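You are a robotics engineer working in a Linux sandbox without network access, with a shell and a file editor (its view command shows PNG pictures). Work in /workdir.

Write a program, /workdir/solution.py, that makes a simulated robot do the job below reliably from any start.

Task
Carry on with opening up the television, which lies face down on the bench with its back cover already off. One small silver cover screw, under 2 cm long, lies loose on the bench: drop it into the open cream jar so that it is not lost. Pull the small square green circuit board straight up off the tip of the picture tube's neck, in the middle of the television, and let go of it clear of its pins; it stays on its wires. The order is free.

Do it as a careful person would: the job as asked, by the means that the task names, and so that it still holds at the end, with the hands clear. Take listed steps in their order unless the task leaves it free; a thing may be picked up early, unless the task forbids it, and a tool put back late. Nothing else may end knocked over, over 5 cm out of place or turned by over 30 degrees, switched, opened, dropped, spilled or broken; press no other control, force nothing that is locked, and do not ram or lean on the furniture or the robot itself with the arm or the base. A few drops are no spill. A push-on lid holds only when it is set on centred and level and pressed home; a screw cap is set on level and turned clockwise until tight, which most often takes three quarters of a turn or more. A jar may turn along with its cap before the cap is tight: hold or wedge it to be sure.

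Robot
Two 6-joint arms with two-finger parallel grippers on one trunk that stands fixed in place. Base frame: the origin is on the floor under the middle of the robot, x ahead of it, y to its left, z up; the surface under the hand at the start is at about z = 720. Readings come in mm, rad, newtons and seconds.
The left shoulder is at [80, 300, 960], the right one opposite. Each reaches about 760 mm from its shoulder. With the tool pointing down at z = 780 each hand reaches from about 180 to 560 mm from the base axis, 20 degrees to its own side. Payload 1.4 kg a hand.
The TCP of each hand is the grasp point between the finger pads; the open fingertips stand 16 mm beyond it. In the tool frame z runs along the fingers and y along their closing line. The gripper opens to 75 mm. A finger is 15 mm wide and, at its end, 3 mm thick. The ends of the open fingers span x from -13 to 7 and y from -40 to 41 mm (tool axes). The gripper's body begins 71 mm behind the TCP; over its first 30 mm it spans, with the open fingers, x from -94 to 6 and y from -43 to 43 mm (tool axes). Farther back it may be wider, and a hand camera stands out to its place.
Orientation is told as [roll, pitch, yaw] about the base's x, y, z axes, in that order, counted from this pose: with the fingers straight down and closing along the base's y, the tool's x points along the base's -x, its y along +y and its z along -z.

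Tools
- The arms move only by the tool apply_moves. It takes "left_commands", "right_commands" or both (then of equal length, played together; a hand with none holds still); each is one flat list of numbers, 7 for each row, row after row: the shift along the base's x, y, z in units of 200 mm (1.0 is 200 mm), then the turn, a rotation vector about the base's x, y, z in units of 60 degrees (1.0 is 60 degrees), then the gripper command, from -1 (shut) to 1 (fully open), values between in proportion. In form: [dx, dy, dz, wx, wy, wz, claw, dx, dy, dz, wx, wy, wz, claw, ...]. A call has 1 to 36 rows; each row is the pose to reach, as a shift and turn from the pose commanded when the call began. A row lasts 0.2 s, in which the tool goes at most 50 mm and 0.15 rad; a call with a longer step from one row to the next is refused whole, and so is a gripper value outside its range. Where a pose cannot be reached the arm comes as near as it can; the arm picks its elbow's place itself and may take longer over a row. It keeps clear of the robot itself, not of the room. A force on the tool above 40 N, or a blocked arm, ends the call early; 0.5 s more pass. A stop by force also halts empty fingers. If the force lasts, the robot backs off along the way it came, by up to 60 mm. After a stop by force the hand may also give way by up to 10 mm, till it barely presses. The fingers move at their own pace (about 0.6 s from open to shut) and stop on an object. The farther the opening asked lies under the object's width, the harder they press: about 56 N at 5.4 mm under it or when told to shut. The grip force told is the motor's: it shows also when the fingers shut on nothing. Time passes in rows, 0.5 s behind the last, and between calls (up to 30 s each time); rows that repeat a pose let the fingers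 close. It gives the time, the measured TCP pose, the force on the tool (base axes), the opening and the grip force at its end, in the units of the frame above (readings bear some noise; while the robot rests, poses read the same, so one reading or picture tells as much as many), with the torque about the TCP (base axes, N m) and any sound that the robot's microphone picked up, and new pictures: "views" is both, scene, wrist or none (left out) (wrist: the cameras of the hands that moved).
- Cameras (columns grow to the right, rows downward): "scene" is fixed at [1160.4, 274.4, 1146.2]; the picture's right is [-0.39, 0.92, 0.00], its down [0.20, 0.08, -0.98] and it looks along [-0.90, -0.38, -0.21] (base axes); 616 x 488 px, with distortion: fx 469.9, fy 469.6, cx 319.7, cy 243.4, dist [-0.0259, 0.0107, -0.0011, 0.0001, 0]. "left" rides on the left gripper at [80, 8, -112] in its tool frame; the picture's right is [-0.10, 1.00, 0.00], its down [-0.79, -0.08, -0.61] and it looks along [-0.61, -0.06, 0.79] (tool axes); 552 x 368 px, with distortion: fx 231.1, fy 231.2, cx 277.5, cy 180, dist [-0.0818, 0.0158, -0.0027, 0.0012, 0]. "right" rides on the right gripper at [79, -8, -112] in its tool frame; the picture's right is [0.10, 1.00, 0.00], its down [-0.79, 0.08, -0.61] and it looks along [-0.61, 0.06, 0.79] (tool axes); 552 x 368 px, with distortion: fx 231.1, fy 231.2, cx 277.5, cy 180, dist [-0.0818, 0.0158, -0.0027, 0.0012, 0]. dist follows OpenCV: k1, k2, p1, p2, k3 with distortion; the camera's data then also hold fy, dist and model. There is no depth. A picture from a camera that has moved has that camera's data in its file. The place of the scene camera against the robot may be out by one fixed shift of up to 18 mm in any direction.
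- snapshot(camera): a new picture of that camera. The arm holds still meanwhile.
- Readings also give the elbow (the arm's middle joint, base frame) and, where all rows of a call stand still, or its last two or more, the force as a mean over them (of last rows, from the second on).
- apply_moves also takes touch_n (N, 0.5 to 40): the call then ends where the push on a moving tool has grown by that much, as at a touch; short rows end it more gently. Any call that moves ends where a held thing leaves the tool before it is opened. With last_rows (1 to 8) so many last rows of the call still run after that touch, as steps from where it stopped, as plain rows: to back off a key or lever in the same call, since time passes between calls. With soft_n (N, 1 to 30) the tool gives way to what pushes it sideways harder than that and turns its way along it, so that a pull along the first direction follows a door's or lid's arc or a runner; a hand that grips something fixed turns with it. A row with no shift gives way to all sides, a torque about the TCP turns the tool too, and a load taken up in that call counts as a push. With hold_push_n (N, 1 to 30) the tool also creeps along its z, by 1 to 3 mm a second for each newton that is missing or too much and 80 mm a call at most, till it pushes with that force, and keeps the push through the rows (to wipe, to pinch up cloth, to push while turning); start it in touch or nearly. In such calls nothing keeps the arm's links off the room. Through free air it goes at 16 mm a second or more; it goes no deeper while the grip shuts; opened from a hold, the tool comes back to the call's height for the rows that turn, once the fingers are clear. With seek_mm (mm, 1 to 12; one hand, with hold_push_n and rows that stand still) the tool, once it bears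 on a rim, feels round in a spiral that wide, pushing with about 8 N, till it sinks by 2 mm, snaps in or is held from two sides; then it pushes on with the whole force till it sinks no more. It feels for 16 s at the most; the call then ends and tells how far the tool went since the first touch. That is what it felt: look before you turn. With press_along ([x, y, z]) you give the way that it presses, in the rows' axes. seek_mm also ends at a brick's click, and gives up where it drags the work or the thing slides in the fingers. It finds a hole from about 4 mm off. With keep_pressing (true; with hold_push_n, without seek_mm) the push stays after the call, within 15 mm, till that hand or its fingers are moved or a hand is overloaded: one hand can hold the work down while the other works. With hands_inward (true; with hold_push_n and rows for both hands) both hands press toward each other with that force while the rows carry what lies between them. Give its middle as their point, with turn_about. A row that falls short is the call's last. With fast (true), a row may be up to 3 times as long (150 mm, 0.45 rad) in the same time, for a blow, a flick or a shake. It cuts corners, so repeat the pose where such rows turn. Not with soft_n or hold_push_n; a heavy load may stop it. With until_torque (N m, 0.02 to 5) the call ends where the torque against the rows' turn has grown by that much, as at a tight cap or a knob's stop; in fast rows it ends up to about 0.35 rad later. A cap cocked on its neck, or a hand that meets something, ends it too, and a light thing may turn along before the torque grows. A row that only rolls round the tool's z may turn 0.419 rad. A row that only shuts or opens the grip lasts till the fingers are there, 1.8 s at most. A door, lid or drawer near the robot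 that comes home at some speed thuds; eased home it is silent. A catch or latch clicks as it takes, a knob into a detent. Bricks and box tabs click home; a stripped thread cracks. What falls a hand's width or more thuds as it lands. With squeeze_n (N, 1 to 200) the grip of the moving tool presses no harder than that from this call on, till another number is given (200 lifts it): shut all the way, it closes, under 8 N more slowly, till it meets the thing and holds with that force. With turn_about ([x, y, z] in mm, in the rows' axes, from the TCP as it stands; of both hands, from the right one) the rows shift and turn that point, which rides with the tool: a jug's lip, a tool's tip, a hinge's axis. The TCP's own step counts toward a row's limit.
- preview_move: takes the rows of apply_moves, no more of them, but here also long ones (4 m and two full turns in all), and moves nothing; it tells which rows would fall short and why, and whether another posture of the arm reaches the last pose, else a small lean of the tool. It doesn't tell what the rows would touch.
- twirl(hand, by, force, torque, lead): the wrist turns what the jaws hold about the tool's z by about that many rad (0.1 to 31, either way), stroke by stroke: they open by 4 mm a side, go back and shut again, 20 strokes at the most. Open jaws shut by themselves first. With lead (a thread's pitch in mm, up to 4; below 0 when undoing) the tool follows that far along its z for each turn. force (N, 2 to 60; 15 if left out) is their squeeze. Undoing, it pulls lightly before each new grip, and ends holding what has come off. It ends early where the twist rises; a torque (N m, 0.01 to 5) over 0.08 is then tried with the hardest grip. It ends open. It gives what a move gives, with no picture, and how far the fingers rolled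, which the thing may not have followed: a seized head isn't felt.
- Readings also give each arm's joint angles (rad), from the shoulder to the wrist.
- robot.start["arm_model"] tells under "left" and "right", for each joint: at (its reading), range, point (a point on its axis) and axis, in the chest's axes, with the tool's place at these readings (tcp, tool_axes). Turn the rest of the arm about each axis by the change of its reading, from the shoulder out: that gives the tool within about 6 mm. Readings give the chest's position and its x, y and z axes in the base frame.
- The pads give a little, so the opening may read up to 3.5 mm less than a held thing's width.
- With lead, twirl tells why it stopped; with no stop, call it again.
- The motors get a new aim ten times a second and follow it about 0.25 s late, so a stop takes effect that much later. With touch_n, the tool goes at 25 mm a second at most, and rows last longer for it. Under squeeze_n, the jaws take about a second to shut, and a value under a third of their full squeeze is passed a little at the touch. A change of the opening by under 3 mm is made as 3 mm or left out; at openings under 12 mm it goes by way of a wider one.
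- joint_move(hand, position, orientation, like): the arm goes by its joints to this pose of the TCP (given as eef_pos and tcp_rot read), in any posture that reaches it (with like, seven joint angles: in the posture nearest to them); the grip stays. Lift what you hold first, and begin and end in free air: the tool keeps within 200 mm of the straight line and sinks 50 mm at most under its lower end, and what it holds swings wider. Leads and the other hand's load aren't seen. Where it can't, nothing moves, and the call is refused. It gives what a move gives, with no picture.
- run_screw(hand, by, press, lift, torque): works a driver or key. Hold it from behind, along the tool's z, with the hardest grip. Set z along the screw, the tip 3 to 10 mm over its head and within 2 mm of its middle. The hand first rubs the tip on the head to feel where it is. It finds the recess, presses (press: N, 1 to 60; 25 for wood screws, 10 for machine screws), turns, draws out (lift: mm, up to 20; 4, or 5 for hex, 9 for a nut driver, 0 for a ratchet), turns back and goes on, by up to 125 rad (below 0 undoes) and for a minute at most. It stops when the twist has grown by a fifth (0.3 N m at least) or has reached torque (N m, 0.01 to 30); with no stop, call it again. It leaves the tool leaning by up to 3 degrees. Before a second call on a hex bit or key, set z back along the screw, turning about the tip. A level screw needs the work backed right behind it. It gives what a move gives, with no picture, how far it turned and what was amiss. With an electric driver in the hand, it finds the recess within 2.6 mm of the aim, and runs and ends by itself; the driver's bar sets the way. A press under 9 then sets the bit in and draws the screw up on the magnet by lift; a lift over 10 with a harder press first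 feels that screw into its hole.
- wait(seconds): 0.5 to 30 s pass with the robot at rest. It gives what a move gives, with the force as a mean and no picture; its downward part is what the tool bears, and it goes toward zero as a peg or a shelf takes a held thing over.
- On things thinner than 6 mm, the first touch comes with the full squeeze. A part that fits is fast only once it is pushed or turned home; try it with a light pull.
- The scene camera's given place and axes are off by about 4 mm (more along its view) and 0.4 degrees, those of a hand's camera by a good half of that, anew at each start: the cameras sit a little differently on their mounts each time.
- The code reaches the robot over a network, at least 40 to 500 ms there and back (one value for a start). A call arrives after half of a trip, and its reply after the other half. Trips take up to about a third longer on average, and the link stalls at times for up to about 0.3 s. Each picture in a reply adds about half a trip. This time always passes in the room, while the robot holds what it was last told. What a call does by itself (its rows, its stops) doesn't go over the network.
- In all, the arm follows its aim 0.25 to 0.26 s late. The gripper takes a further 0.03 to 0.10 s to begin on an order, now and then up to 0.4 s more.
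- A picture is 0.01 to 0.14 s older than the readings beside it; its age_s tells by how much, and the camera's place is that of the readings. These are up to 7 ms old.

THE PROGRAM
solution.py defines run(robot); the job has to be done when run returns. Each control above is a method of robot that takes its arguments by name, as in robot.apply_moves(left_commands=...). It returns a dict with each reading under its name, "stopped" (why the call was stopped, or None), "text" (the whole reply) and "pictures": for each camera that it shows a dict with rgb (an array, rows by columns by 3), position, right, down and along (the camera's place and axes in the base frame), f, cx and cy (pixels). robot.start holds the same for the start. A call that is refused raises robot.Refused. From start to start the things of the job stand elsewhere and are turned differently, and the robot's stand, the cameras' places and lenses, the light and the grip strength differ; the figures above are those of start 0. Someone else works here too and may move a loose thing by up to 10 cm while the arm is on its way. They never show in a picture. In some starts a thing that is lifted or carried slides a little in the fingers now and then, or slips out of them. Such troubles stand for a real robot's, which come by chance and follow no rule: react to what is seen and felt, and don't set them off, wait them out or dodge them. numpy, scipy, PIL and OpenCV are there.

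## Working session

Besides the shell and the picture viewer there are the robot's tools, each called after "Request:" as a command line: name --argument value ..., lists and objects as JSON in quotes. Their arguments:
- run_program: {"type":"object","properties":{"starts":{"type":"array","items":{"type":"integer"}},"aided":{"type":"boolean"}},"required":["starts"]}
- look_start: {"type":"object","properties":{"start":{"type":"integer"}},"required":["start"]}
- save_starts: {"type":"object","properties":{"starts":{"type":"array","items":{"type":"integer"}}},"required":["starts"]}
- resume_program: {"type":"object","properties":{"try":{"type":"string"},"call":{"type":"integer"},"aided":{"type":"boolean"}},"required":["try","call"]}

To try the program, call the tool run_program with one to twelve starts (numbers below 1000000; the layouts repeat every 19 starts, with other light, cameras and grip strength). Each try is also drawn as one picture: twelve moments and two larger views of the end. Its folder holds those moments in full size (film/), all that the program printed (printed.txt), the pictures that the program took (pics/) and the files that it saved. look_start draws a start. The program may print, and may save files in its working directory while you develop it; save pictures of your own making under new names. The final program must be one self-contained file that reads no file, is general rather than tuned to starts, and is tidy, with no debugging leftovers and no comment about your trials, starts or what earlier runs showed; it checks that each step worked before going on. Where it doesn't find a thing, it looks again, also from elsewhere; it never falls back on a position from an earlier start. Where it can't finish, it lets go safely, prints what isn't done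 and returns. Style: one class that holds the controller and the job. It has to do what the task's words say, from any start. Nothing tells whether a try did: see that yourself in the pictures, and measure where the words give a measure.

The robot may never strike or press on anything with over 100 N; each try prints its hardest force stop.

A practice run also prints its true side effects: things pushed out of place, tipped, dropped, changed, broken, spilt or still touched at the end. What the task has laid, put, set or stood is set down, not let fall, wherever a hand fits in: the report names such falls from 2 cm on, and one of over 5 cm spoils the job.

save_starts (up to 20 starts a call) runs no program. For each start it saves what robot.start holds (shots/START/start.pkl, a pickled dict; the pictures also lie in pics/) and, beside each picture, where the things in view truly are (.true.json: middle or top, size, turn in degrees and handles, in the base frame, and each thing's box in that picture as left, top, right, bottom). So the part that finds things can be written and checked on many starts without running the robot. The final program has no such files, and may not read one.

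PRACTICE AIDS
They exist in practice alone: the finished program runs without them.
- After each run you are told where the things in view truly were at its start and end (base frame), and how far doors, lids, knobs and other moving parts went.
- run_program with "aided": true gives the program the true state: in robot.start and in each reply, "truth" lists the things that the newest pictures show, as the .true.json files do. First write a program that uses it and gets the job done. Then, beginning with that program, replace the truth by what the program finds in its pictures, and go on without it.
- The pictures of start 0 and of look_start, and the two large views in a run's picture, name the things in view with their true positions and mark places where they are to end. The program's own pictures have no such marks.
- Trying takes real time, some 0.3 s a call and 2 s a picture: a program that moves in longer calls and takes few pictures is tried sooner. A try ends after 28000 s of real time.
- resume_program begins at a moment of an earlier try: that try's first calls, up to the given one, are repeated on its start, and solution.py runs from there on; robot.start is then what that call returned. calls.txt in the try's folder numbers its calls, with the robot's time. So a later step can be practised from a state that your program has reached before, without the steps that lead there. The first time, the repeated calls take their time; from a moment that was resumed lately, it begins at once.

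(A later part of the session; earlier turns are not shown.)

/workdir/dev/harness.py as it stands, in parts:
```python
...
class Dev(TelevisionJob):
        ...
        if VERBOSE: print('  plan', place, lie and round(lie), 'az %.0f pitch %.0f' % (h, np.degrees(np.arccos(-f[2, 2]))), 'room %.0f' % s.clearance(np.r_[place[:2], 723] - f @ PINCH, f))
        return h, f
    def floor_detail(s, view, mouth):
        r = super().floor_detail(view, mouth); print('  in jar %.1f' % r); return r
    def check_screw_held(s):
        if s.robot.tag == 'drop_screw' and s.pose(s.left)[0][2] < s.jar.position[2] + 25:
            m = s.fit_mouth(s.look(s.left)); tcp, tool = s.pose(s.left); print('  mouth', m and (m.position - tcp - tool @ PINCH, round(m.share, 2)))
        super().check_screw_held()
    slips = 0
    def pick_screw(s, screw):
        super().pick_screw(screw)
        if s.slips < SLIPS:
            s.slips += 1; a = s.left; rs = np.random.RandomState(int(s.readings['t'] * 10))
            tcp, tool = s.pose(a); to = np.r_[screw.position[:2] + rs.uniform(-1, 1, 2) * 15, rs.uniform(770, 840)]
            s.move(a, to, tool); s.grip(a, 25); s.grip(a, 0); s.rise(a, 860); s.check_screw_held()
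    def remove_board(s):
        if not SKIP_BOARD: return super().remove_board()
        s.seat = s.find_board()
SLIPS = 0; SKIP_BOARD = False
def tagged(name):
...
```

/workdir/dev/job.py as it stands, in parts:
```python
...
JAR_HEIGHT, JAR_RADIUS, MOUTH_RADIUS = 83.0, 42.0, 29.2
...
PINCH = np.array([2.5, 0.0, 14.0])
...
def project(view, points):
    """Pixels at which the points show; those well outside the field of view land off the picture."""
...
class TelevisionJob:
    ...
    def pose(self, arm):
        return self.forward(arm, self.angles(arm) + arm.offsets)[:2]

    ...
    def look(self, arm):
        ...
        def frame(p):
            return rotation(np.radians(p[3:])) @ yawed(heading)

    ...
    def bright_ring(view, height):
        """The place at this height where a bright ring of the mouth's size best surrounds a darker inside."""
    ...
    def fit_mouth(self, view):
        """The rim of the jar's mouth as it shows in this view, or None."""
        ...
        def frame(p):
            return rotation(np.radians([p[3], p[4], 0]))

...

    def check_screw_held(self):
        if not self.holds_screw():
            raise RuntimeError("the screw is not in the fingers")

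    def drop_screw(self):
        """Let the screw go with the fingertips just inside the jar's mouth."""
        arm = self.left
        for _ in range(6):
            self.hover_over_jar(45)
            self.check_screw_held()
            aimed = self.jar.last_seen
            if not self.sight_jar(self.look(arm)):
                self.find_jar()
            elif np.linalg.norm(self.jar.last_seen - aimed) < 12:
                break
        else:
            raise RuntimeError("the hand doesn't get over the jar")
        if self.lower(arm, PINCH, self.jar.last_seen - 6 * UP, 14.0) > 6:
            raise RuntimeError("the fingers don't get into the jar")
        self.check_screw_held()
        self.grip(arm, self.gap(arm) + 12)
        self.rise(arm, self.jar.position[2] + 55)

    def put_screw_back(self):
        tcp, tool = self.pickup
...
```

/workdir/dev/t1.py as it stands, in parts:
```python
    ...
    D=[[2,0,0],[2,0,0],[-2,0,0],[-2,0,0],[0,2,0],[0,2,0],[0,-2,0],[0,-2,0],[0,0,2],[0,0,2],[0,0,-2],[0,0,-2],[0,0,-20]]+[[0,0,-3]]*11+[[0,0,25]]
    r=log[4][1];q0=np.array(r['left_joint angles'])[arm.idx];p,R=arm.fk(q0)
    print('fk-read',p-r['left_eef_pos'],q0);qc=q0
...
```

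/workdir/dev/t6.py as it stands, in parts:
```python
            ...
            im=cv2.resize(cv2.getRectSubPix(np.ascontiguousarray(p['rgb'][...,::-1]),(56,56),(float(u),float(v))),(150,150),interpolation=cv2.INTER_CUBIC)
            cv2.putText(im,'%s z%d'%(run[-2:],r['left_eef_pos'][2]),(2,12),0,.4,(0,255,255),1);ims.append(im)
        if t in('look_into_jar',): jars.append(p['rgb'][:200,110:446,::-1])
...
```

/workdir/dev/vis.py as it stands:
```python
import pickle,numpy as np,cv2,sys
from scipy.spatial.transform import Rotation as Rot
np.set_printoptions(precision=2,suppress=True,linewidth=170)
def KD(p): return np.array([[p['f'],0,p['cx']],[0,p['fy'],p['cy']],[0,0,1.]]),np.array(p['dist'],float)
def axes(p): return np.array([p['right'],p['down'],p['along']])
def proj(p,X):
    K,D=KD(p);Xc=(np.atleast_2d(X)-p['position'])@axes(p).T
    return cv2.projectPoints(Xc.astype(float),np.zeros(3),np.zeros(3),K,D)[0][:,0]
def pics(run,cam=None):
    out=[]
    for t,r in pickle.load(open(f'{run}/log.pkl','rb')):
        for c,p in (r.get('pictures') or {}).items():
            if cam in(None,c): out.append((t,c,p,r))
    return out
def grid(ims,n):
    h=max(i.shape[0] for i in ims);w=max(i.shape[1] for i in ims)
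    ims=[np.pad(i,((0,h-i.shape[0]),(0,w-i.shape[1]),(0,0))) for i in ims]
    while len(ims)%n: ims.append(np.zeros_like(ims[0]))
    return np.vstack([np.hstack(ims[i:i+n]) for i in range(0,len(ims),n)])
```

Request:
run_program --starts '[60,61,62,63]' --aided true

```text
start 60: the program ran to its end; ended at 127 s after 85 calls; force stops 0; side effects: none; picture: runs/011_start60/film.png
truly, at the start (base frame, mm): cover screw middle [650.0, 85.0, 728.0], turned -45.0 degrees; screw jar top [517.0, 217.0, 724.0], turned 76.0 degrees; tube neck board middle [577.0, -305.0, 987.0], turned -104.0 degrees; cross-head screwdriver middle [299.0, -213.0, 733.0], turned 69.0 degrees; cream plastic jar middle [517.0, 217.0, 761.0], turned 76.0 degrees; tube television middle [597.0, -310.0, 878.0], turned -104.0 degrees; amber lighter middle [210.0, -402.0, 725.0], turned 71.0 degrees; neck board wires middle [657.0, -335.0, 979.0]; charger circuit board middle [224.0, -516.0, 730.0], turned -160.0 degrees; jar lid middle [672.0, 247.0, 727.0], turned -135.0 degrees; glue tube middle [257.0, -546.0, 734.0], turned -70.0 degrees; red battery middle [321.0, -577.0, 725.0], turned 28.0 degrees; insulating tape roll middle [374.0, -635.0, 729.0], turned -135.0 degrees; hot-melt glue stick middle [186.0, -588.0, 725.0], turned 108.0 degrees; terminal circuit board middle [87.0, -512.0, 731.0], turned -41.0 degrees
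truly, at the end (base frame, mm): cover screw middle [546.0, 224.0, 732.0], turned -71.0 degrees; screw jar top [517.0, 217.0, 724.0], turned 76.0 degrees; tube neck board middle [662.0, -170.0, 851.0], turned -145.0 degrees; cream plastic jar middle [517.0, 217.0, 761.0], turned 76.0 degrees; neck board wires middle [684.0, -269.0, 934.0]; jar lid middle [672.0, 247.0, 727.0], turned -135.0 degrees; tube television middle [597.0, -310.0, 878.0], turned -104.0 degrees; cross-head screwdriver middle [299.0, -213.0, 733.0], turned 69.0 degrees
truly, parts that move: yellow notebook cover turns from 0 (shut) to 180 (open) degrees: -0 at the start, -0 to -0 on the way, -0 at the end; blue notebook cover turns from 0 (shut) to 180 (open) degrees: -0 at the start, -0 to -0 on the way, -0 at the end
  lower take_board [-0.2 -0.   1. ] steps 4 z 991 F [6.1, -0.4, 1.7]
  #16 grip 63.0 49.4
  #23 pull_board ['heard: pop']
  pull 7 [ -3.5  -1.7 -16.3]
  lower lay_board_aside [ 8.1  3.  28.2] steps 13 z 882 F [4.1, 1.7, 4.8]
  plan [653.6  78.5 725.5] None az -10 pitch 40 room 35
  screw [ 1.8 -6.2 -1.9] m0.83 154
  screw [ 1.5 -5.5 -1.1] m0.84 -180
  plan [651.3  79.3 726.7] -180 az -0 pitch 40 room 59
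  screw [-0.4 -1.4 -0.8] m0.79 175
  screw [-0.4 -2.8 -0.9] m0.88 177
  lower pick_screw [ 0.   0.4 -4.5] steps 8 z 737 F [5.3, -2.7, 0.3]
  #69 grip 6.6 49.9
  lower drop_screw [ 1.7 -0.8  0.5] steps 5 z 812 F [-0.7, 0.1, 1.3]
  mouth (array([-5.9,  0.2,  6.6]), np.float64(0.77))
  in jar 11.5
t 126.5 calls 86

start 61: the program ran to its end; ended at 122 s after 83 calls; force stops 0; side effects: none; picture: runs/011_start61/film.png
truly, at the start (base frame, mm): screw jar top [507.0, 180.0, 724.0], turned -114.0 degrees; tube neck board middle [577.0, -305.0, 987.0], turned -104.0 degrees; cross-head screwdriver middle [299.0, -213.0, 733.0], turned 69.0 degrees; cream plastic jar middle [507.0, 180.0, 761.0], turned -114.0 degrees; tube television middle [597.0, -310.0, 878.0], turned -104.0 degrees; amber lighter middle [210.0, -402.0, 725.0], turned 71.0 degrees; neck board wires middle [657.0, -335.0, 979.0]; charger circuit board middle [224.0, -516.0, 730.0], turned -160.0 degrees; jar lid middle [672.0, 247.0, 727.0], turned -135.0 degrees; glue tube middle [257.0, -546.0, 734.0], turned -70.0 degrees; red battery middle [321.0, -577.0, 725.0], turned 28.0 degrees; long circuit board middle [209.0, -568.0, 731.0], turned 168.0 degrees; insulating tape roll middle [374.0, -635.0, 729.0], turned -135.0 degrees; hot-melt glue stick middle [186.0, -588.0, 725.0], turned 108.0 degrees; broken circuit board middle [170.0, -597.0, 736.0], turned 37.0 degrees; terminal circuit board middle [87.0, -512.0, 731.0], turned -41.0 degrees
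truly, at the end (base frame, mm): cover screw middle [523.0, 174.0, 727.0], turned -29.0 degrees; screw jar top [507.0, 180.0, 724.0], turned -114.0 degrees; tube neck board middle [667.0, -168.0, 849.0], turned -146.0 degrees; cream plastic jar middle [507.0, 180.0, 761.0], turned -114.0 degrees; neck board wires middle [686.0, -268.0, 933.0]; jar lid middle [672.0, 247.0, 727.0], turned -135.0 degrees; tube television middle [597.0, -310.0, 878.0], turned -104.0 degrees; cross-head screwdriver middle [299.0, -213.0, 733.0], turned 69.0 degrees
truly, parts that move: yellow notebook cover turns from 0 (shut) to 180 (open) degrees: -0 at the start, -0 to -0 on the way, -0 at the end; blue notebook cover turns from 0 (shut) to 180 (open) degrees: -0 at the start, -0 to -0 on the way, -0 at the end
  lower take_board [-0.4  0.6 -1.7] steps 4 z 990 F [5.9, -0.3, 2.9]
  #16 grip 62.8 57.1
  #22 pull_board ['heard: pop']
  pull 7 [-10.1  -2.  -17.1]
  lower lay_board_aside [ 6.3  2.2 27.1] steps 12 z 883 F [3.3, 1.3, 3.9]
  plan [651.   84.  728.4] None az 5 pitch 40 room 35
  screw [ 4.3 -0.6 -1.5] m0.77 170
  screw [ 2.2  0.4 -1.4] m0.70 -167
  plan [652.4  85.2 726.7] -167 az 5 pitch 40 room 35
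  screw [ 2.1  4.6 -1.3] m0.64 -177
  screw [ 2.8  6.4 -0.7] m0.82 180
  lower pick_screw [ 1.  -0.2 -0.7] steps 7 z 741 F [-3.2, 2.6, 1.8]
  #67 grip 6.4 56.3
  lower drop_screw [ 3.6 -0.5 -0.5] steps 5 z 812 F [0.2, -1.5, 1.7]
  mouth (array([-7.4,  1.1,  7.3]), np.float64(0.81))
  in jar 14.8
t 121.7 calls 84

start 62: the program ran to its end; ended at 118 s after 85 calls; force stops 0; side effects: none; picture: runs/011_start62/film.png
truly, at the start (base frame, mm): cover screw middle [650.0, 85.0, 728.0], turned -45.0 degrees; screw jar top [451.0, 123.0, 724.0], turned -17.0 degrees; tube neck board middle [577.0, -305.0, 987.0], turned -104.0 degrees; cross-head screwdriver middle [299.0, -213.0, 733.0], turned 69.0 degrees; tube television middle [597.0, -310.0, 878.0], turned -104.0 degrees; cream plastic jar middle [451.0, 123.0, 761.0], turned -17.0 degrees; neck board wires middle [657.0, -335.0, 979.0]; glue tube middle [257.0, -546.0, 734.0], turned -70.0 degrees; jar lid middle [672.0, 247.0, 727.0], turned -135.0 degrees; red battery middle [321.0, -577.0, 725.0], turned 28.0 degrees; insulating tape roll middle [374.0, -635.0, 729.0], turned -135.0 degrees; terminal circuit board middle [87.0, -512.0, 731.0], turned -41.0 degrees
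truly, at the end (base frame, mm): cover screw middle [463.0, 108.0, 727.0], turned -54.0 degrees; screw jar top [451.0, 123.0, 724.0], turned -17.0 degrees; tube neck board middle [654.0, -172.0, 853.0], turned -139.0 degrees; cream plastic jar middle [451.0, 123.0, 761.0], turned -17.0 degrees; neck board wires middle [682.0, -272.0, 933.0]; jar lid middle [672.0, 247.0, 727.0], turned -135.0 degrees; tube television middle [597.0, -310.0, 878.0], turned -104.0 degrees
truly, parts that move: yellow notebook cover turns from 0 (shut) to 180 (open) degrees: -0 at the start, -0 to -0 on the way, -0 at the end; blue notebook cover turns from 0 (shut) to 180 (open) degrees: -0 at the start, -0 to -0 on the way, -0 at the end
  lower take_board [-0.2  0.2  1. ] steps 4 z 992 F [3.9, 0.5, 2.8]
  #16 grip 63.0 50.5
  #22 pull_board ['heard: pop']
  pull 7 [ -4.5  -1.8 -14. ]
  lower lay_board_aside [ 8.5  3.4 27.6] steps 14 z 882 F [3.8, 2.4, 5.3]
  plan [667.6  76.7 726.3] None az -35 pitch 45 room 35
  screw [18.6 -4.3 -2. ] m0.83 132
  screw [18.3 -6.3 -1.5] m0.89 152
  plan [668.2  79.1 726.1] 152 az -35 pitch 45 room 37
  screw [17.4 -4.9 -2.3] m0.83 142
  screw [18.3 -4.9 -2.3] m0.89 142
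  lower pick_screw [-2.3  0.5 -0.9] steps 7 z 739 F [-7.2, 1.8, 1.9]
  #69 grip 6.6 50.8
  lower drop_screw [ 3.1 -2.7  0.3] steps 5 z 812 F [-0.9, 1.0, 2.1]
  mouth (array([-6.6,  5.3,  7.6]), np.float64(0.88))
  in jar 9.4
t 118.3 calls 86

start 63: the program ran to its end; ended at 142 s after 84 calls; force stops 0; side effects: none; picture: runs/011_start63/film.png
truly, at the start (base frame, mm): cover screw middle [615.0, 49.0, 728.0], turned -45.0 degrees; screw jar top [449.0, 136.0, 724.0], turned 122.0 degrees; tube neck board middle [542.0, -340.0, 987.0], turned -104.0 degrees; tube television middle [561.0, -345.0, 878.0], turned -104.0 degrees; cream plastic jar middle [449.0, 136.0, 761.0], turned 122.0 degrees; cross-head screwdriver middle [264.0, -249.0, 733.0], turned 69.0 degrees; neck board wires middle [621.0, -370.0, 979.0]; lighter spark wheel middle [183.0, -400.0, 725.0], turned to 0.0 degrees (shut 0.0, open 360.0); jar lid middle [636.0, 212.0, 727.0], turned -135.0 degrees; amber lighter middle [174.0, -437.0, 725.0], turned 71.0 degrees; blue mains tester middle [735.0, 77.0, 727.0], turned -132.0 degrees
truly, at the end (base frame, mm): cover screw middle [468.0, 112.0, 732.0], turned 74.0 degrees; screw jar top [449.0, 136.0, 724.0], turned 122.0 degrees; tube neck board middle [620.0, -209.0, 853.0], turned -142.0 degrees; cream plastic jar middle [449.0, 136.0, 761.0], turned 122.0 degrees; neck board wires middle [646.0, -308.0, 932.0]; jar lid middle [636.0, 212.0, 727.0], turned -135.0 degrees; tube television middle [561.0, -345.0, 878.0], turned -104.0 degrees; cross-head screwdriver middle [264.0, -249.0, 733.0], turned 69.0 degrees
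truly, parts that move: lighter spark wheel turns from 0 (shut) to 360 (open) degrees: 0 at the start, 0 to 0 on the way, 0 at the end; yellow notebook cover turns from 0 (shut) to 180 (open) degrees: -0 at the start, -0 to -0 on the way, -0 at the end; blue notebook cover turns from 0 (shut) to 180 (open) degrees: -0 at the start, -0 to -0 on the way, -0 at the end; timer start key slides from 0 (shut) to 2 (open) mm: -0 at the start, -0 to -0 on the way, -0 at the end; timer second key slides from 0 (shut) to 2 (open) mm: -0 at the start, -0 to -0 on the way, -0 at the end; timer minute key slides from 0 (shut) to 2 (open) mm: -0 at the start, -0 to -0 on the way, -0 at the end
  lower take_board [-0.4  0.2 -2.6] steps 4 z 989 F [4.7, -0.2, 1.3]
  #16 grip 62.6 57.8
  #21 pull_board ['heard: pop']
  pull 6 [ -3.   -0.2 -13.3]
  lower lay_board_aside [ 9.4  2.  29. ] steps 13 z 884 F [-0.3, 1.3, 4.4]
  plan [631.6  64.2 725.8] None az -52 pitch 40 room 45
  screw [-1.   3.1 -1.3] m0.74 109
  screw [-1.1  1.5 -1.8] m0.82 137
  plan [614.   50.6 726.3] 137 az -59 pitch 40 room 40
  screw [-5.5  1.7 -1.4] m0.68 120
  screw [-4.   2.1 -0.9] m0.73 115
  lower pick_screw [ 1.4  0.3 -0.5] steps 8 z 741 F [1.7, -0.8, 2.0]
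  #68 grip 6.7 57.7
  lower drop_screw [-0.  -0.1  0.3] steps 5 z 813 F [0.5, 0.4, 1.2]
  mouth (array([-4.8,  3.6,  6.2]), np.float64(0.9))
  in jar 16.4
t 141.8 calls 85
```

```bash
cd /workdir/dev; python - <<'E'
s=open('job.py').read()
a='''            raise RuntimeError("the fingers don't get into the jar")
        self.check_screw_held()
'''
b='''            raise RuntimeError("the fingers don't get into the jar")
        mouth, (tcp, tool) = self.fit_mouth(self.look(arm)), self.pose(arm)
        if mouth is None or np.linalg.norm((mouth.position - tcp - tool @ PINCH)[:2]) > MOUTH_RADIUS - 9:
            raise RuntimeError("the jar's mouth doesn't show round the fingertips")
        self.check_screw_held()
'''
assert a in s
open('job.py','w').write(s.replace(a,b))
h=open('harness.py').read()
i=h.index("    def check_screw_held");j=h.index("    slips = 0")
h=h[:i]+'''    def fit_mouth(s, view):
        m = super().fit_mouth(view); tcp, tool = s.pose(s.left)
        if s.robot.tag == 'drop_screw' and tcp[2] < s.jar.position[2] + 25: print('  mouth', m and (m.position - tcp - tool @ PINCH), m and '%.2f %.2f' % (m.share, s.bright_ring(view, s.left.bench + JAR_HEIGHT)[1]))
        return m
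'''+h[j:]
h=h.replace("SLIPS = 0; SKIP_BOARD = False","SLIPS = 3; SKIP_BOARD = True")
open('harness.py','w').write(h)
E
cat job.py harness.py > ../solution.py
```

```text
(no output)
```

Request:
run_program --starts '[64,66,69,72]' --aided true

```text
start 64: the program ran to its end; ended at 195 s after 147 calls; force stops 0; side effects: none; picture: runs/012_start64/film.png
truly, at the start (base frame, mm): cover screw middle [580.0, 156.0, 728.0], turned -45.0 degrees; tube neck board middle [507.0, -234.0, 987.0], turned -104.0 degrees; cream plastic jar middle [423.0, 255.0, 761.0], turned -107.0 degrees; cross-head screwdriver middle [229.0, -143.0, 733.0], turned 69.0 degrees; amber lighter middle [139.0, -331.0, 725.0], turned 71.0 degrees; tube television middle [526.0, -239.0, 878.0], turned -104.0 degrees; charger circuit board middle [153.0, -446.0, 730.0], turned -160.0 degrees; glue tube middle [186.0, -475.0, 734.0], turned -70.0 degrees; jar lid middle [601.0, 318.0, 727.0], turned -135.0 degrees; red battery middle [250.0, -507.0, 725.0], turned 28.0 degrees; neck board wires middle [586.0, -264.0, 979.0]; glue tube cap middle [130.0, -496.0, 745.0], turned -70.0 degrees; long circuit board middle [139.0, -498.0, 731.0], turned 168.0 degrees; insulating tape roll middle [303.0, -564.0, 729.0], turned -135.0 degrees; paper tape roll middle [239.0, -574.0, 726.0], turned -115.0 degrees; hot-melt glue stick middle [116.0, -517.0, 725.0], turned 108.0 degrees
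truly, at the end (base frame, mm): cover screw middle [587.0, 164.0, 723.0], turned -69.0 degrees; tube neck board middle [507.0, -234.0, 987.0], turned -104.0 degrees; neck board wires middle [586.0, -264.0, 979.0]; cream plastic jar middle [423.0, 255.0, 761.0], turned -107.0 degrees; jar lid middle [601.0, 318.0, 727.0], turned -135.0 degrees; tube television middle [526.0, -239.0, 878.0], turned -104.0 degrees; blue mains tester middle [700.0, 183.0, 727.0], turned -132.0 degrees; cross-head screwdriver middle [229.0, -143.0, 733.0], turned 69.0 degrees
truly, parts that move: yellow notebook cover turns from 0 (shut) to 180 (open) degrees: -0 at the start, -0 to -0 on the way, -0 at the end; blue notebook cover turns from 0 (shut) to 180 (open) degrees: -0 at the start, -0 to -0 on the way, -0 at the end; timer start key slides from 0 (shut) to 2 (open) mm: -0 at the start, -0 to -0 on the way, -0 at the end; timer second key slides from 0 (shut) to 2 (open) mm: -0 at the start, -0 to -0 on the way, -0 at the end; timer minute key slides from 0 (shut) to 2 (open) mm: -0 at the start, -0 to -0 on the way, -0 at the end
  plan [573.7 158.1 727.3] None az 5 pitch 25 room 38
  screw [ 4.6  2.4 -3.1] m0.90 170
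  screw [ 8.1  1.6 -3.1] m0.71 -165
  plan [587.8 157.7 724.7] -165 az 15 pitch 25 room 64
  screw [12.8  5.7 -2.7] m0.76 -170
  screw [15.6  4.6 -2.6] m0.83 -172
  lower pick_screw [-1.4 -0.5 -1.5] steps 7 z 740 F [1.2, -0.6, 0.8]
  #28 grip 6.4 53.6
  #32 pick_screw ['heard: thud']
  #33 grip 0.0 37.7
left hand: the screw is not in the fingers
  plan [570.1 158.5 727.3] None az 4 pitch 25 room 36
  screw [2.9 3.  2.1] m0.89 -51
  screw [6.9 1.9 1.9] m0.89 -56
  plan [578.6 155.2 724.6] -56 az -66 pitch 25 room 42
  screw [8.5 2.8 1.5] m0.69 -50
  screw [12.2  2.9  1.1] m0.69 -45
  lower pick_screw [ 0.3 -0.  -1.3] steps 8 z 739 F [-0.8, -0.4, 1.5]
  #58 grip 6.2 54.9
  #63 grip 0.0 39.6
left hand: the screw is not in the fingers
  NEW jar [46.4 -6.8  3.7]
  plan [557.3 173.4 729. ] None az 46 pitch 25 room 35
  screw [-18.6  -0.8   3.6] m0.87 -43
  screw [-53.1  -5.4   6.1] m0.90 -47
  plan [530.8 154.3 729.5] -47 az -2 pitch 25 room 22
left hand: the screw is no longer where it was
  plan [546.7 173.7 726.9] None az 50 pitch 25 room 31
  screw [-42.8  -2.3   5.4] m0.89 -50
  screw [-19.5   3.2   3.4] m0.92 -47
  plan [558.8 165.6 726.2] -47 az -80 pitch 25 room 43
left hand: the screw is no longer where it was
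  plan [534.7 179.9 730.8] None az 51 pitch 25 room 34
  screw [-47.   -0.6   5.5] m0.88 -43
  screw [-18.7   5.7   2.2] m0.94 -51
  plan [559.6 168.2 725. ] -51 az -80 pitch 25 room 42
  screw [-21.5  14.2  -0.5] m0.55 -30
  screw [-13.4  15.8  -1.7] m0.75 -28
  lower pick_screw [ 0.7 -0.   0.8] steps 8 z 738 F [-0.2, -0.9, 1.7]
  #118 grip 0.0 38.2
left hand: the screw is not in the fingers
  plan [548.3 182.9 729.1] None az 36 pitch 25 room 36
  screw [-49.1   2.9   5.4] m0.87 32
  screw [-25.6   1.2   1.9] m0.79 -145
  plan [559.1 167.3 724.7] -145 az 35 pitch 25 room 49
  screw [-22.7   0.    1.5] m0.82 29
  screw [-20.6 -10.6  -1. ] m0.79 111
  lower pick_screw [ 0.2  0.6 -2.2] steps 9 z 735 F [-7.4, 2.1, 2.2]
  #144 grip 0.0 38.5
left hand: the screw is not in the fingers
Not done: the cover screw is not in the jar.
t 194.9 calls 148

start 66: the program ran to its end; ended at 255 s after 188 calls; force stops 0; side effects: none; picture: runs/012_start66/film.png
truly, at the start (base frame, mm): cover screw middle [580.0, 85.0, 728.0], turned -45.0 degrees; screw jar top [472.0, 223.0, 724.0], turned 82.0 degrees; tube neck board middle [507.0, -305.0, 987.0], turned -104.0 degrees; cream plastic jar middle [472.0, 223.0, 761.0], turned 82.0 degrees; cross-head screwdriver middle [229.0, -213.0, 733.0], turned 69.0 degrees; tube television middle [526.0, -310.0, 878.0], turned -104.0 degrees; amber lighter middle [139.0, -402.0, 725.0], turned 71.0 degrees; jar lid middle [601.0, 247.0, 727.0], turned -135.0 degrees; neck board wires middle [586.0, -335.0, 979.0]; charger circuit board middle [153.0, -516.0, 730.0], turned -160.0 degrees; glue tube middle [186.0, -546.0, 734.0], turned -70.0 degrees; red battery middle [250.0, -577.0, 725.0], turned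 28.0 degrees; glue tube cap middle [130.0, -567.0, 745.0], turned -70.0 degrees; long circuit board middle [139.0, -568.0, 731.0], turned 168.0 degrees; insulating tape roll middle [303.0, -635.0, 729.0], turned -135.0 degrees; hot-melt glue stick middle [116.0, -588.0, 725.0], turned 108.0 degrees
truly, at the end (base frame, mm): cover screw middle [589.0, 98.0, 723.0], turned 91.0 degrees; tube neck board middle [507.0, -305.0, 987.0], turned -104.0 degrees; neck board wires middle [586.0, -335.0, 979.0]; cream plastic jar middle [472.0, 223.0, 761.0], turned 82.0 degrees; jar lid middle [601.0, 247.0, 727.0], turned -135.0 degrees; tube television middle [526.0, -310.0, 878.0], turned -104.0 degrees; cross-head screwdriver middle [229.0, -213.0, 733.0], turned 69.0 degrees; blue mains tester middle [700.0, 113.0, 727.0], turned -132.0 degrees
truly, parts that move: yellow notebook cover turns from 0 (shut) to 180 (open) degrees: -0 at the start, -0 to -0 on the way, -0 at the end; blue notebook cover turns from 0 (shut) to 180 (open) degrees: -0 at the start, -0 to -0 on the way, -0 at the end
  plan [595.7  80.2 726.5] None az -12 pitch 30 room 42
  screw [15.7 -8.6 -4. ] m0.81 155
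  screw [12.4 -3.5 -2.2] m0.79 180
  plan [592.3  80.6 725.8] 180 az -7 pitch 25 room 55
  screw [10.3 -1.8 -2.3] m0.71 169
  screw [12.4 -1.5 -1.6] m0.81 166
  lower pick_screw [ 1.  -1.1 -0.3] steps 8 z 742 F [-0.7, -0.8, 1.8]
  #29 grip 0.0 41.0
left hand: the screw is not in the fingers
  plan [578.8  84.2 725.7] None az -13 pitch 25 room 43
  screw [ 7.4 -3.6  0.8] m0.90 -2
  screw [ 4.8 -0.2  1.7] m0.84 -96
  plan [576.9  82.  724.8] -96 az -88 pitch 40 room 32
  screw [ 2.1 -1.5  2.1] m0.93 -1
  screw [-0.1 -1.4  3. ] m0.91 1
  lower pick_screw [ 0.8 -1.1  1.8] steps 14 z 742 F [-1.3, 1.2, 7.0]
  #60 grip 0.0 45.6
left hand: the screw is not in the fingers
  plan [609.3  56.3 722.3] None az -24 pitch 30 room 44
  screw [ 8.9 -8.4  0.6] m0.97 -113
  screw [ 6.1 -5.5  0.9] m0.93 62
  plan [604.2  54.  724.2] 62 az 11 pitch 35 room 58
  screw [ 3.9 -3.   2.6] m0.92 61
  screw [ 3.4 -3.   3.1] m0.95 62
  lower pick_screw [ 3.4 -2.   1. ] steps 14 z 742 F [-8.9, 4.9, 6.2]
  #91 grip 0.0 42.8
left hand: the screw is not in the fingers
  plan [598.   55.3 724.8] None az -24 pitch 30 room 43
  screw [ 6.2 -5.9  0.4] m0.92 -6
  screw [ 6.7 -3.6  1.6] m0.89 -5
  plan [598.3  49.9 724.3] -5 az -5 pitch 30 room 70
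  screw [ 4.6 -0.9  1.7] m0.66 3
  screw [4.7 0.8 2.3] m0.82 -113
  lower pick_screw [ 2.8 -1.   4.6] steps 10 z 745 F [0.6, -0.4, 6.9]
  #118 grip 2.1 60.6
  #123 grip 0.0 44.8
left hand: the screw is not in the fingers
  plan [604.3  73.3 725.2] None az -18 pitch 30 room 38
  screw [ 7.1 -4.8  0.6] m0.91 -19
  screw [1.5 0.5 1.6] m0.86 -115
  plan [599.7  70.4 725. ] -115 az 22 pitch 35 room 49
  screw [ 1.5 -0.8  2.9] m0.84 -20
  screw [ 0.7 -0.7  2.5] m0.82 -23
  lower pick_screw [-0.2 -0.1  0.9] steps 9 z 741 F [-7.0, 3.6, 3.4]
  #149 grip 2.0 61.0
  #154 grip 0.0 46.0
left hand: the screw is not in the fingers
  plan [606.9  73.2 724.6] None az -18 pitch 30 room 39
  screw [ 5.9 -5.5  0.5] m0.94 37
  screw [ 3.3 -2.4  1.2] m0.87 44
  plan [605.4  69.9 724.4] 44 az 27 pitch 40 room 37
  screw [ 0.2 -1.4  3.3] m0.94 -82
  screw [-1.4 -0.6  3.7] m0.94 -92
  lower pick_screw [ 2.9 -0.7  0.6] steps 10 z 742 F [-2.4, 0.4, 3.9]
  #181 grip 2.0 59.7
  #186 grip 0.0 45.8
left hand: the screw is not in the fingers
Not done: the cover screw is not in the jar.
t 255.1 calls 189

start 69: the program ran to its end; ended at 203 s after 136 calls; force stops 0; side effects: none; picture: runs/012_start69/film.png
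truly, at the start (base frame, mm): cover screw middle [615.0, 49.0, 728.0], turned -45.0 degrees; screw jar top [407.0, 93.0, 724.0], turned -77.0 degrees; tube neck board middle [542.0, -340.0, 987.0], turned -104.0 degrees; tube television middle [561.0, -345.0, 878.0], turned -104.0 degrees; cross-head screwdriver middle [264.0, -249.0, 733.0], turned 69.0 degrees; cream plastic jar middle [407.0, 93.0, 761.0], turned -77.0 degrees; neck board wires middle [621.0, -370.0, 979.0]; lighter spark wheel middle [183.0, -400.0, 725.0], turned to 0.0 degrees (shut 0.0, open 360.0); jar lid middle [636.0, 212.0, 727.0], turned -135.0 degrees; amber lighter middle [174.0, -437.0, 725.0], turned 71.0 degrees; charger circuit board middle [188.0, -552.0, 730.0], turned -160.0 degrees; hot-melt glue stick middle [151.0, -623.0, 725.0], turned 108.0 degrees; blue mains tester middle [735.0, 77.0, 727.0], turned -132.0 degrees
truly, at the end (base frame, mm): cover screw middle [641.0, 60.0, 723.0], turned 106.0 degrees; tube neck board middle [542.0, -340.0, 987.0], turned -104.0 degrees; cream plastic jar middle [407.0, 93.0, 761.0], turned -77.0 degrees; neck board wires middle [621.0, -370.0, 979.0]; jar lid middle [636.0, 212.0, 727.0], turned -135.0 degrees; tube television middle [561.0, -345.0, 878.0], turned -104.0 degrees; cross-head screwdriver middle [264.0, -249.0, 733.0], turned 69.0 degrees
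truly, parts that move: lighter spark wheel turns from 0 (shut) to 360 (open) degrees: 0 at the start, 0 to 0 on the way, 0 at the end; yellow notebook cover turns from 0 (shut) to 180 (open) degrees: -0 at the start, -0 to -0 on the way, -0 at the end; blue notebook cover turns from 0 (shut) to 180 (open) degrees: -0 at the start, -0 to -0 on the way, -0 at the end; timer start key slides from 0 (shut) to 2 (open) mm: -0 at the start, -0 to -0 on the way, -0 at the end
  plan [612.   38.1 725.8] None az -35 pitch 35 room 44
  screw [ 0.  -6.2 -2.1] m0.78 133
  screw [-1.1 -5.1 -0.7] m0.83 155
  plan [613.5  43.8 726.9] 155 az -35 pitch 35 room 43
  screw [-0.4 -3.1 -1.4] m0.70 142
  screw [ 7.1  0.1 -1.6] m0.80 143
  lower pick_screw [0.5 0.1 0.4] steps 8 z 742 F [1.2, -0.4, 1.6]
  #29 grip 6.4 60.1
  #34 grip 0.0 42.3
left hand: the screw is not in the fingers
  plan [620.3  56.7 726.4] None az -28 pitch 35 room 43
  screw [-6.6 -1.5  3. ] m0.90 60
  screw [-4.8 -3.7  2.7] m0.93 65
  plan [627.1  58.7 725.6] 65 az 22 pitch 45 room 50
  screw [-8.  -1.2  3.2] m0.82 -122
  screw [-7.6 -1.7  3.1] m0.77 -121
  lower pick_screw [ 4.8 -2.6 29.7] steps 2 z 769 F [-7.3, 4.1, 2.3]
left hand: the fingers don't get down to the screw
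  plan [621.8  55.5 727.1] None az -29 pitch 35 room 43
  screw [-4.8 -4.1  3.1] m0.93 57
  screw [-4.7 -4.2  3.1] m0.92 61
  plan [627.3  57.8 726.1] 61 az 22 pitch 45 room 50
  screw [-7.  -2.2  3.5] m0.76 -122
  screw [-6.6 -2.3  3.4] m0.79 -121
  lower pick_screw [-1.4  1.3 -2.2] steps 7 z 738 F [-0.2, 0.4, 1.0]
  #74 grip 0.0 43.6
left hand: the screw is not in the fingers
  plan [629.6  52.  726.4] None az -24 pitch 35 room 41
  screw [-4.9 -3.   3.1] m0.91 -165
  screw [-2.9 -4.2  3.3] m0.86 -159
  plan [634.9  55.  726. ] -159 az 17 pitch 45 room 46
  screw [-3.9 -2.6  3. ] m0.79 20
  screw [-5.6 -1.2  4.5] m0.28 -160
  lower pick_screw [ 6.1 -3.3 25.1] steps 2 z 766 F [-7.2, 3.8, 1.0]
left hand: the fingers don't get down to the screw
  plan [629.4  50.9 725.9] None az -24 pitch 35 room 41
  screw [-4.4 -3.7  3.1] m0.92 -162
  screw [-3.3 -4.9  2.9] m0.85 -158
  plan [634.7  54.3 725.8] -158 az 17 pitch 45 room 47
  screw [-6.1 -2.8  3.8] m0.34 15
  screw [-7.  -1.4  4.2] m0.26 -161
  lower pick_screw [-1.8  1.4 -1.8] steps 8 z 739 F [-3.9, 1.5, 1.5]
  #116 grip 0.0 44.8
left hand: the screw is not in the fingers
  plan [632.6  53.6 725.3] None az -23 pitch 40 room 40
  screw [-4.7 -2.   3.2] m0.94 -166
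  screw [-1.7 -4.4  3. ] m0.80 -159
  plan [639.1  56.  725.7] -159 az 17 pitch 45 room 48
  screw [-5.  -2.2  3.7] m0.32 -161
  lower pick_screw [ 7.1 -3.5 25.2] steps 2 z 765 F [-8.2, 5.0, 1.5]
left hand: the fingers don't get down to the screw
Not done: the cover screw is not in the jar.
t 203.4 calls 137

start 72: the program ran to its end; ended at 182 s after 141 calls; force stops 0; side effects: none; picture: runs/012_start72/film.png
truly, at the start (base frame, mm): cover screw middle [580.0, 156.0, 728.0], turned -45.0 degrees; screw jar top [481.0, 277.0, 724.0], turned 36.0 degrees; tube neck board middle [507.0, -234.0, 987.0], turned -104.0 degrees; cream plastic jar middle [481.0, 277.0, 761.0], turned 36.0 degrees; cross-head screwdriver middle [229.0, -143.0, 733.0], turned 69.0 degrees; amber lighter middle [139.0, -331.0, 725.0], turned 71.0 degrees; tube television middle [526.0, -239.0, 878.0], turned -104.0 degrees; glue tube middle [186.0, -475.0, 734.0], turned -70.0 degrees; jar lid middle [601.0, 318.0, 727.0], turned -135.0 degrees; red battery middle [250.0, -507.0, 725.0], turned 28.0 degrees; neck board wires middle [586.0, -264.0, 979.0]; long circuit board middle [139.0, -498.0, 731.0], turned 168.0 degrees; insulating tape roll middle [303.0, -564.0, 729.0], turned -135.0 degrees; paper tape roll middle [239.0, -574.0, 726.0], turned -115.0 degrees; hot-melt glue stick middle [116.0, -517.0, 725.0], turned 108.0 degrees; blue mains tester middle [700.0, 183.0, 727.0], turned -132.0 degrees
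truly, at the end (base frame, mm): cover screw middle [457.0, 275.0, 727.0], turned 88.0 degrees; screw jar top [481.0, 277.0, 724.0], turned 36.0 degrees; tube neck board middle [507.0, -234.0, 987.0], turned -104.0 degrees; neck board wires middle [586.0, -264.0, 979.0]; cream plastic jar middle [481.0, 277.0, 761.0], turned 36.0 degrees; jar lid middle [601.0, 318.0, 727.0], turned -135.0 degrees; tube television middle [526.0, -239.0, 878.0], turned -104.0 degrees; blue mains tester middle [700.0, 183.0, 727.0], turned -132.0 degrees; cross-head screwdriver middle [229.0, -143.0, 733.0], turned 69.0 degrees
truly, parts that move: yellow notebook cover turns from 0 (shut) to 180 (open) degrees: -0 at the start, -0 to -0 on the way, -0 at the end; blue notebook cover turns from 0 (shut) to 180 (open) degrees: -0 at the start, -0 to -0 on the way, -0 at the end; timer start key slides from 0 (shut) to 2 (open) mm: -0 at the start, -0 to -0 on the way, -0 at the end; timer second key slides from 0 (shut) to 2 (open) mm: -0 at the start, -0 to -0 on the way, -0 at the end; timer minute key slides from 0 (shut) to 2 (open) mm: -0 at the start, -0 to -0 on the way, -0 at the end
  plan [600.1 157.8 727.4] None az -5 pitch 25 room 40
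  screw [24.8  4.6 -2.7] m0.84 162
  screw [24.9  4.1 -2.9] m0.76 -179
  plan [604.9 160.2 725.1] -179 az 1 pitch 25 room 48
  screw [27.6  6.5 -2.6] m0.69 177
  screw [27.6  4.3 -2.8] m0.81 174
  lower pick_screw [0.5 1.2 0.7] steps 7 z 742 F [-0.2, -0.1, 1.6]
  #28 grip 6.5 54.7
  #32 pick_screw ['heard: thud']
  #33 grip 0.0 37.7
left hand: the screw is not in the fingers
  plan [585.3 175.7 726.7] None az 2 pitch 25 room 40
  screw [19.3  9.3  1.8] m0.91 -73
  screw [23.   5.7  0.7] m0.95 -82
  plan [593.6 174.7 723.5] -82 az 42 pitch 25 room 57
  screw [18.   9.7  2.6] m0.93 -72
  screw [18.5  8.1  1.8] m0.92 105
  lower pick_screw [-0.5 -0.6  0.6] steps 9 z 741 F [-7.3, 2.5, 4.4]
  #59 grip 6.5 55.0
  #64 grip 0.0 42.3
left hand: the screw is not in the fingers
  plan [594.6 169.1 723.5] None az -4 pitch 25 room 37
  screw [21.3  8.6  1.5] m0.92 -150
  screw [24.3  7.7  1.5] m0.86 -156
  plan [601.9 169.  724.2] -156 az 21 pitch 25 room 60
  screw [25.3  9.6  2.2] m0.75 -155
  screw [24.1 10.4  2. ] m0.40 -156
  lower pick_screw [0.9 0.3 1.4] steps 13 z 742 F [-1.8, -0.4, 6.8]
  #94 grip 6.5 55.3
  #99 grip 0.0 38.2
left hand: the screw is not in the fingers
  plan [612.1 168.6 724.4] None az -3 pitch 25 room 38
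  screw [20.4  9.   1.5] m0.95 -152
  screw [24.   6.6  1.2] m0.88 -152
  plan [614.5 168.3 723.8] -152 az 27 pitch 30 room 68
  screw [23.3  9.1  2.7] m0.72 -151
  lower pick_screw [-0.1  0.1 -0. ] steps 7 z 741 F [5.3, -1.7, 1.4]
  #124 grip 6.5 55.0
  lower drop_screw [ 1.3  0.8 -1.4] steps 6 z 810 F [-0.2, -0.5, 2.1]
  mouth [-8.2 -0.1 12.3] 0.75 0.36
  in jar 12.2
t 182.1 calls 142
```

```bash
cd /workdir/dev; cat > t10.py <<'E'
from vis import pics,grid,proj
import numpy as np,cv2,glob,sys,pickle
ims=[]
for run in ('../runs/012_start66',):
    for t,c,p,r in pics(run,'left'):
        T={x['name']:x for x in r.get('truth',[])}
        if t in('inspect','pick_screw') and 'cover screw' in T:
            q=proj(p,np.array(T['cover screw']['centre']))[0]
            g=p['rgb'].mean(2).astype(np.uint8);D=cv2.GaussianBlur(np.log(cv2.medianBlur(g,31)+12.)-np.log(g+12.),(0,0),2.5)
            V,U=np.indices(D.shape);D[np.hypot(U-q[0],V-q[1])>25]=-1;v,u=np.unravel_index(D.argmax(),D.shape)
            im=cv2.resize(cv2.getRectSubPix(np.ascontiguousarray(p['rgb'][...,::-1]),(56,56),(float(u),float(v))),(130,130),interpolation=cv2.INTER_CUBIC)
            cv2.putText(im,'z%d y%d'%(r['left_eef_pos'][2],T['cover screw']['yaw']),(2,12),0,.4,(0,255,255),1);ims.append(im)
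cv2.imwrite('a.png',grid(ims,8))
print(T['cover screw'])
L=pickle.load(open('../runs/012_start69/log.pkl','rb'))
for i in range(42,52): print(i,L[i][0],L[i][1].get('left_eef_pos'),L[i][1].get('left_joint angles'))
E
python t10.py
```

```text
{'name': 'cover screw', 'centre': [602.0, 73.0, 723.0], 'size': [8.0, 8.0, 17.0], 'yaw': 91.0, 'tilt': 80, 'foot_top_z': [717.0, 729.0]}
42 inspect [579.7, 44.4, 835.0] [0.452, 0.923, 0.0, 1.143, 0.452, 1.541, -0.049]
43 inspect [579.7, 44.4, 835.0] [0.452, 0.923, 0.0, 1.143, 0.452, 1.541, -0.049]
44 pick_screw [607.2, 53.0, 828.6] [0.536, 1.112, 0.0, 0.843, 0.646, 2.157, 0.744]
45 pick_screw [616.2, 53.4, 807.5] [0.531, 1.196, 0.0, 0.763, 0.642, 2.166, 0.726]
46 pick_screw [616.2, 53.4, 807.5] [0.531, 1.196, 0.0, 0.763, 0.642, 2.166, 0.726]
47 pick_screw [622.6, 54.9, 784.3] [0.524, 1.223, 0.0, 0.812, 0.532, 2.166, 0.712]
48 pick_screw [622.6, 54.9, 784.3] [0.524, 1.223, 0.0, 0.812, 0.532, 2.166, 0.712]
49 pick_screw [611.2, 61.5, 760.1] [0.524, 1.222, 0.0, 0.902, 0.478, 2.166, 0.712]
50 pick_screw [622.6, 55.2, 771.5] [0.524, 1.244, 0.0, 0.824, 0.501, 2.166, 0.712]
51 withdraw [618.9, 58.6, 840.2] [0.522, 1.187, 0.0, 0.646, 0.771, 2.164, 0.71]
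```

View /workdir/dev/a.png

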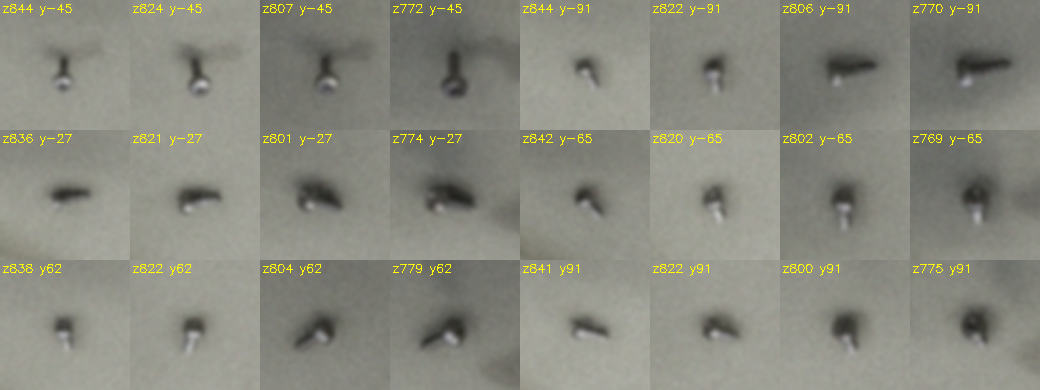

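```bash
cd /workdir/dev; cat > t11.py <<'E'
from vis import pics,grid,proj
import numpy as np,cv2,glob,sys
from job import *
np.set_printoptions(precision=1,suppress=True,linewidth=170)
class Fake:
    Refused=KeyError
    def snapshot(s,camera): return {'pictures':{camera:s.p}}
for run in sys.argv[1:]:
    A=pics('../runs/'+run);F=Fake();F.start=A[0][3];J=TelevisionJob(F);print(run);n=0
    for t,c,p,r in A:
        if c!='left' or t not in('find_screw','drop_screw'): continue
        F.p=p;J.readings.update(r);J.left.offsets[:]=0;view=J.look(J.left);m=J.fit_mouth(view);n+=1
        T={x['name']:x for x in r.get('truth',[])}.get('cream plastic jar')
        if m and T and n<9: print('  ',t[:4],'share %.2f'%m.share,'err',m.position-np.r_[T['centre'][:2],803],'up',np.degrees(m.up[:2]),'off',m.position-view.origin)
E
python t11.py 012_start64 012_start66 012_start72 011_start62
```

```text
012_start64
   find share 0.94 err [-12.3   0.1  -6.5] up [1.9 0.4] off [ 115.7  -52.5 -281.3]
   find share 1.00 err [-12.9   1.8  -6.2] up [ 2.8 -0. ] off [ 119.   -47.1 -294.1]
   find share 0.96 err [24.8 -2.1 19.8] up [-1.7  0.8] off [ 163.3  -57.  -255.8]
   find share 0.58 err [-7.7 -0.9 -7.4] up [15.7 -5.6] off [ 121.2  -43.9 -296.1]
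012_start66
   find share 1.00 err [ 8.5 -1.7 -8.4] up [-0.1  0.4] off [ 188.5  -84.6 -281. ]
   find share 0.96 err [ 8.3  0.9 -8.3] up [0.4 0.6] off [ 189.2  -77.7 -279.1]
   find share 0.62 err [ 2.4 -4.7 -2.1] up [-0.5 -3. ] off [ 106.5  -22.2 -168.8]
   find share 0.96 err [ 9.6  1.9 -7. ] up [-0.  0.] off [ 184.8  -75.4 -286.4]
   find share 1.00 err [ 9.4 -1.  -8. ] up [-0.5  0.6] off [ 187.3  -79.4 -288.9]
012_start72
   find share 0.96 err [-12.6  -4.5 -13.3] up [4.4 1.5] off [ 176.6  -34.4 -288.2]
   find share 0.58 err [389.3 114.1 -16.1] up [ 2.4 -7.7] off [ 509.8  150.1 -195.3]
   find share 0.94 err [-11.6  -2.4 -16.6] up [3.7 2. ] off [ 186.1  -26.5 -304.1]
   find share 0.67 err [371.  112.1 -13.2] up [ 3.  -8.7] off [ 496.9  146.4 -185.4]
   find share 0.94 err [-11.1  -2.7 -17.6] up [3.5 2.2] off [ 185.2  -29.5 -301.7]
   find share 0.65 err [375.4 110.5 -14.1] up [ 2.7 -8.2] off [ 495.1  147.2 -188.3]
   find share 0.71 err [380.1 112.6 -14.6] up [ 2.5 -7.5] off [ 504.3  145.8 -193.1]
011_start62
   find share 1.00 err [-7.  -4.  -8.9] up [2.7 0. ] off [ 148.9 -185.6 -280.4]
   find share 1.00 err [-5.   1.9  0.4] up [ 2.7 -0.6] off [  79.6 -113.4 -174.1]
   drop share 0.96 err [-3.5  2.4  0. ] up [2.8 0.3] off [  93.1  -52.9 -145.2]
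   drop share 0.88 err [-3.8  3.8  0.6] up [ 4.1 -0.3] off [ 97.5 -49.5 -82.7]
```

```bash
cd /workdir/dev; cat > t12.py <<'E'
from vis import pics,grid,proj
import numpy as np,cv2,glob,sys
from job import *
class Fake:
    Refused=KeyError
    def snapshot(s,camera): return {'pictures':{camera:s.p}}
ims=[]
for run,idx in (('012_start64',(0,4,6)),('012_start72',(1,)),('012_start66',(3,))):
    A=pics('../runs/'+run);F=Fake();F.start=A[0][3];J=TelevisionJob(F)
    B=[a for a in A if a[1]=='left' and a[0]=='find_screw']
    for i in idx:
        t,c,p,r=B[i];F.p=p;J.readings.update(r);view=J.look(J.left);m=J.fit_mouth(view)
        if m is None: continue
        q=project(view,m.position)[0];im=cv2.resize(cv2.getRectSubPix(np.ascontiguousarray(view.rgb[...,::-1]),(120,120),tuple(map(float,q))),(240,240),interpolation=cv2.INTER_CUBIC)
        a=np.arange(24)*np.pi/12
        for u in project(view,m.position+MOUTH_RADIUS*np.c_[np.cos(a),np.sin(a),0*a]@m.frame.T): cv2.circle(im,tuple(np.round((u-q)*2+119.5).astype(int).tolist()),1,(0,0,255),-1)
        ims.append(im)
cv2.imwrite('a.png',grid(ims,5))
E
python t12.py
```

```text
(no output)
```

View /workdir/dev/a.png

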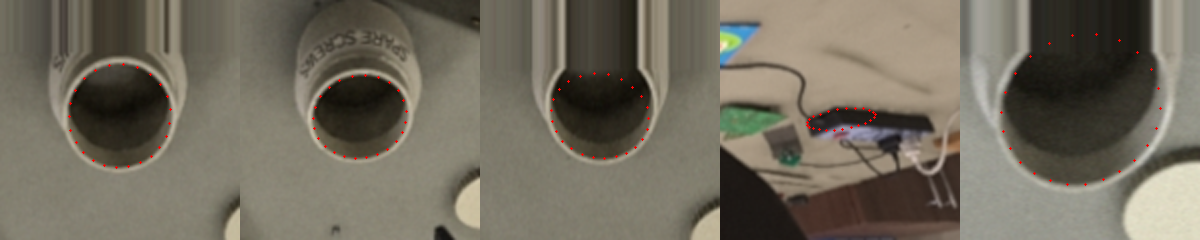

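```bash
cd /workdir/dev; python - <<'E'
import pickle,numpy as np
from vis import *
L=pickle.load(open('../runs/012_start64/log.pkl','rb'))
ims=[]
for i,(t,r) in enumerate(L):
    if t=='find_screw' and 'left' in (r.get('pictures') or {}) and r['left_eef_pos'][2]>980:
        p=r['pictures']['left'];T={x['name']:x for x in r['truth']}
        print(i,r['t'],L[i-1][1]['t'],r['left_eef_pos'],L[i-1][1]['left_eef_pos'],r['left_joint angles'],p.get('age_s'),T.get('cream plastic jar',{}).get('centre'))
        if len(ims)<3: ims.append(p['rgb'][...,::-1])
cv2.imwrite('a.png',cv2.resize(grid(ims,3),None,fx=.7,fy=.7))
E
```

```text
8 9.5 9.5 [401.4, 260.3, 996.9] [401.4, 260.3, 996.9] [0.106, 0.127, 0.0, 1.62, 1.061, 1.494, -0.22] 0.046 [423.0, 255.0, 761.0]
37 46.2 46.2 [393.9, 252.8, 1008.3] [393.9, 252.8, 1008.3] [0.115, 0.131, 0.0, 1.567, 1.134, 1.463, -0.216] 0.037 [423.0, 255.0, 761.0]
67 85.2 85.2 [383.8, 257.0, 992.2] [383.8, 257.0, 992.2] [0.113, 0.11, 0.0, 1.649, 1.101, 1.47, -0.253] 0.027 [423.0, 255.0, 761.0]
82 103.9 103.9 [405.3, 260.7, 1011.6] [405.3, 260.7, 1011.6] [0.103, 0.134, 0.0, 1.553, 1.103, 1.515, -0.126] 0.022 [423.0, 255.0, 761.0]
97 126.3 126.3 [408.0, 254.1, 1013.2] [408.0, 254.1, 1013.2] [0.12, 0.11, 0.0, 1.583, 1.063, 1.475, -0.278] 0.022 [423.0, 255.0, 761.0]
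122 162.2 162.2 [410.0, 253.0, 1013.5] [410.0, 253.0, 1013.5] [0.122, 0.124, 0.0, 1.564, 1.072, 1.475, -0.276] 0.017 [423.0, 255.0, 761.0]
```

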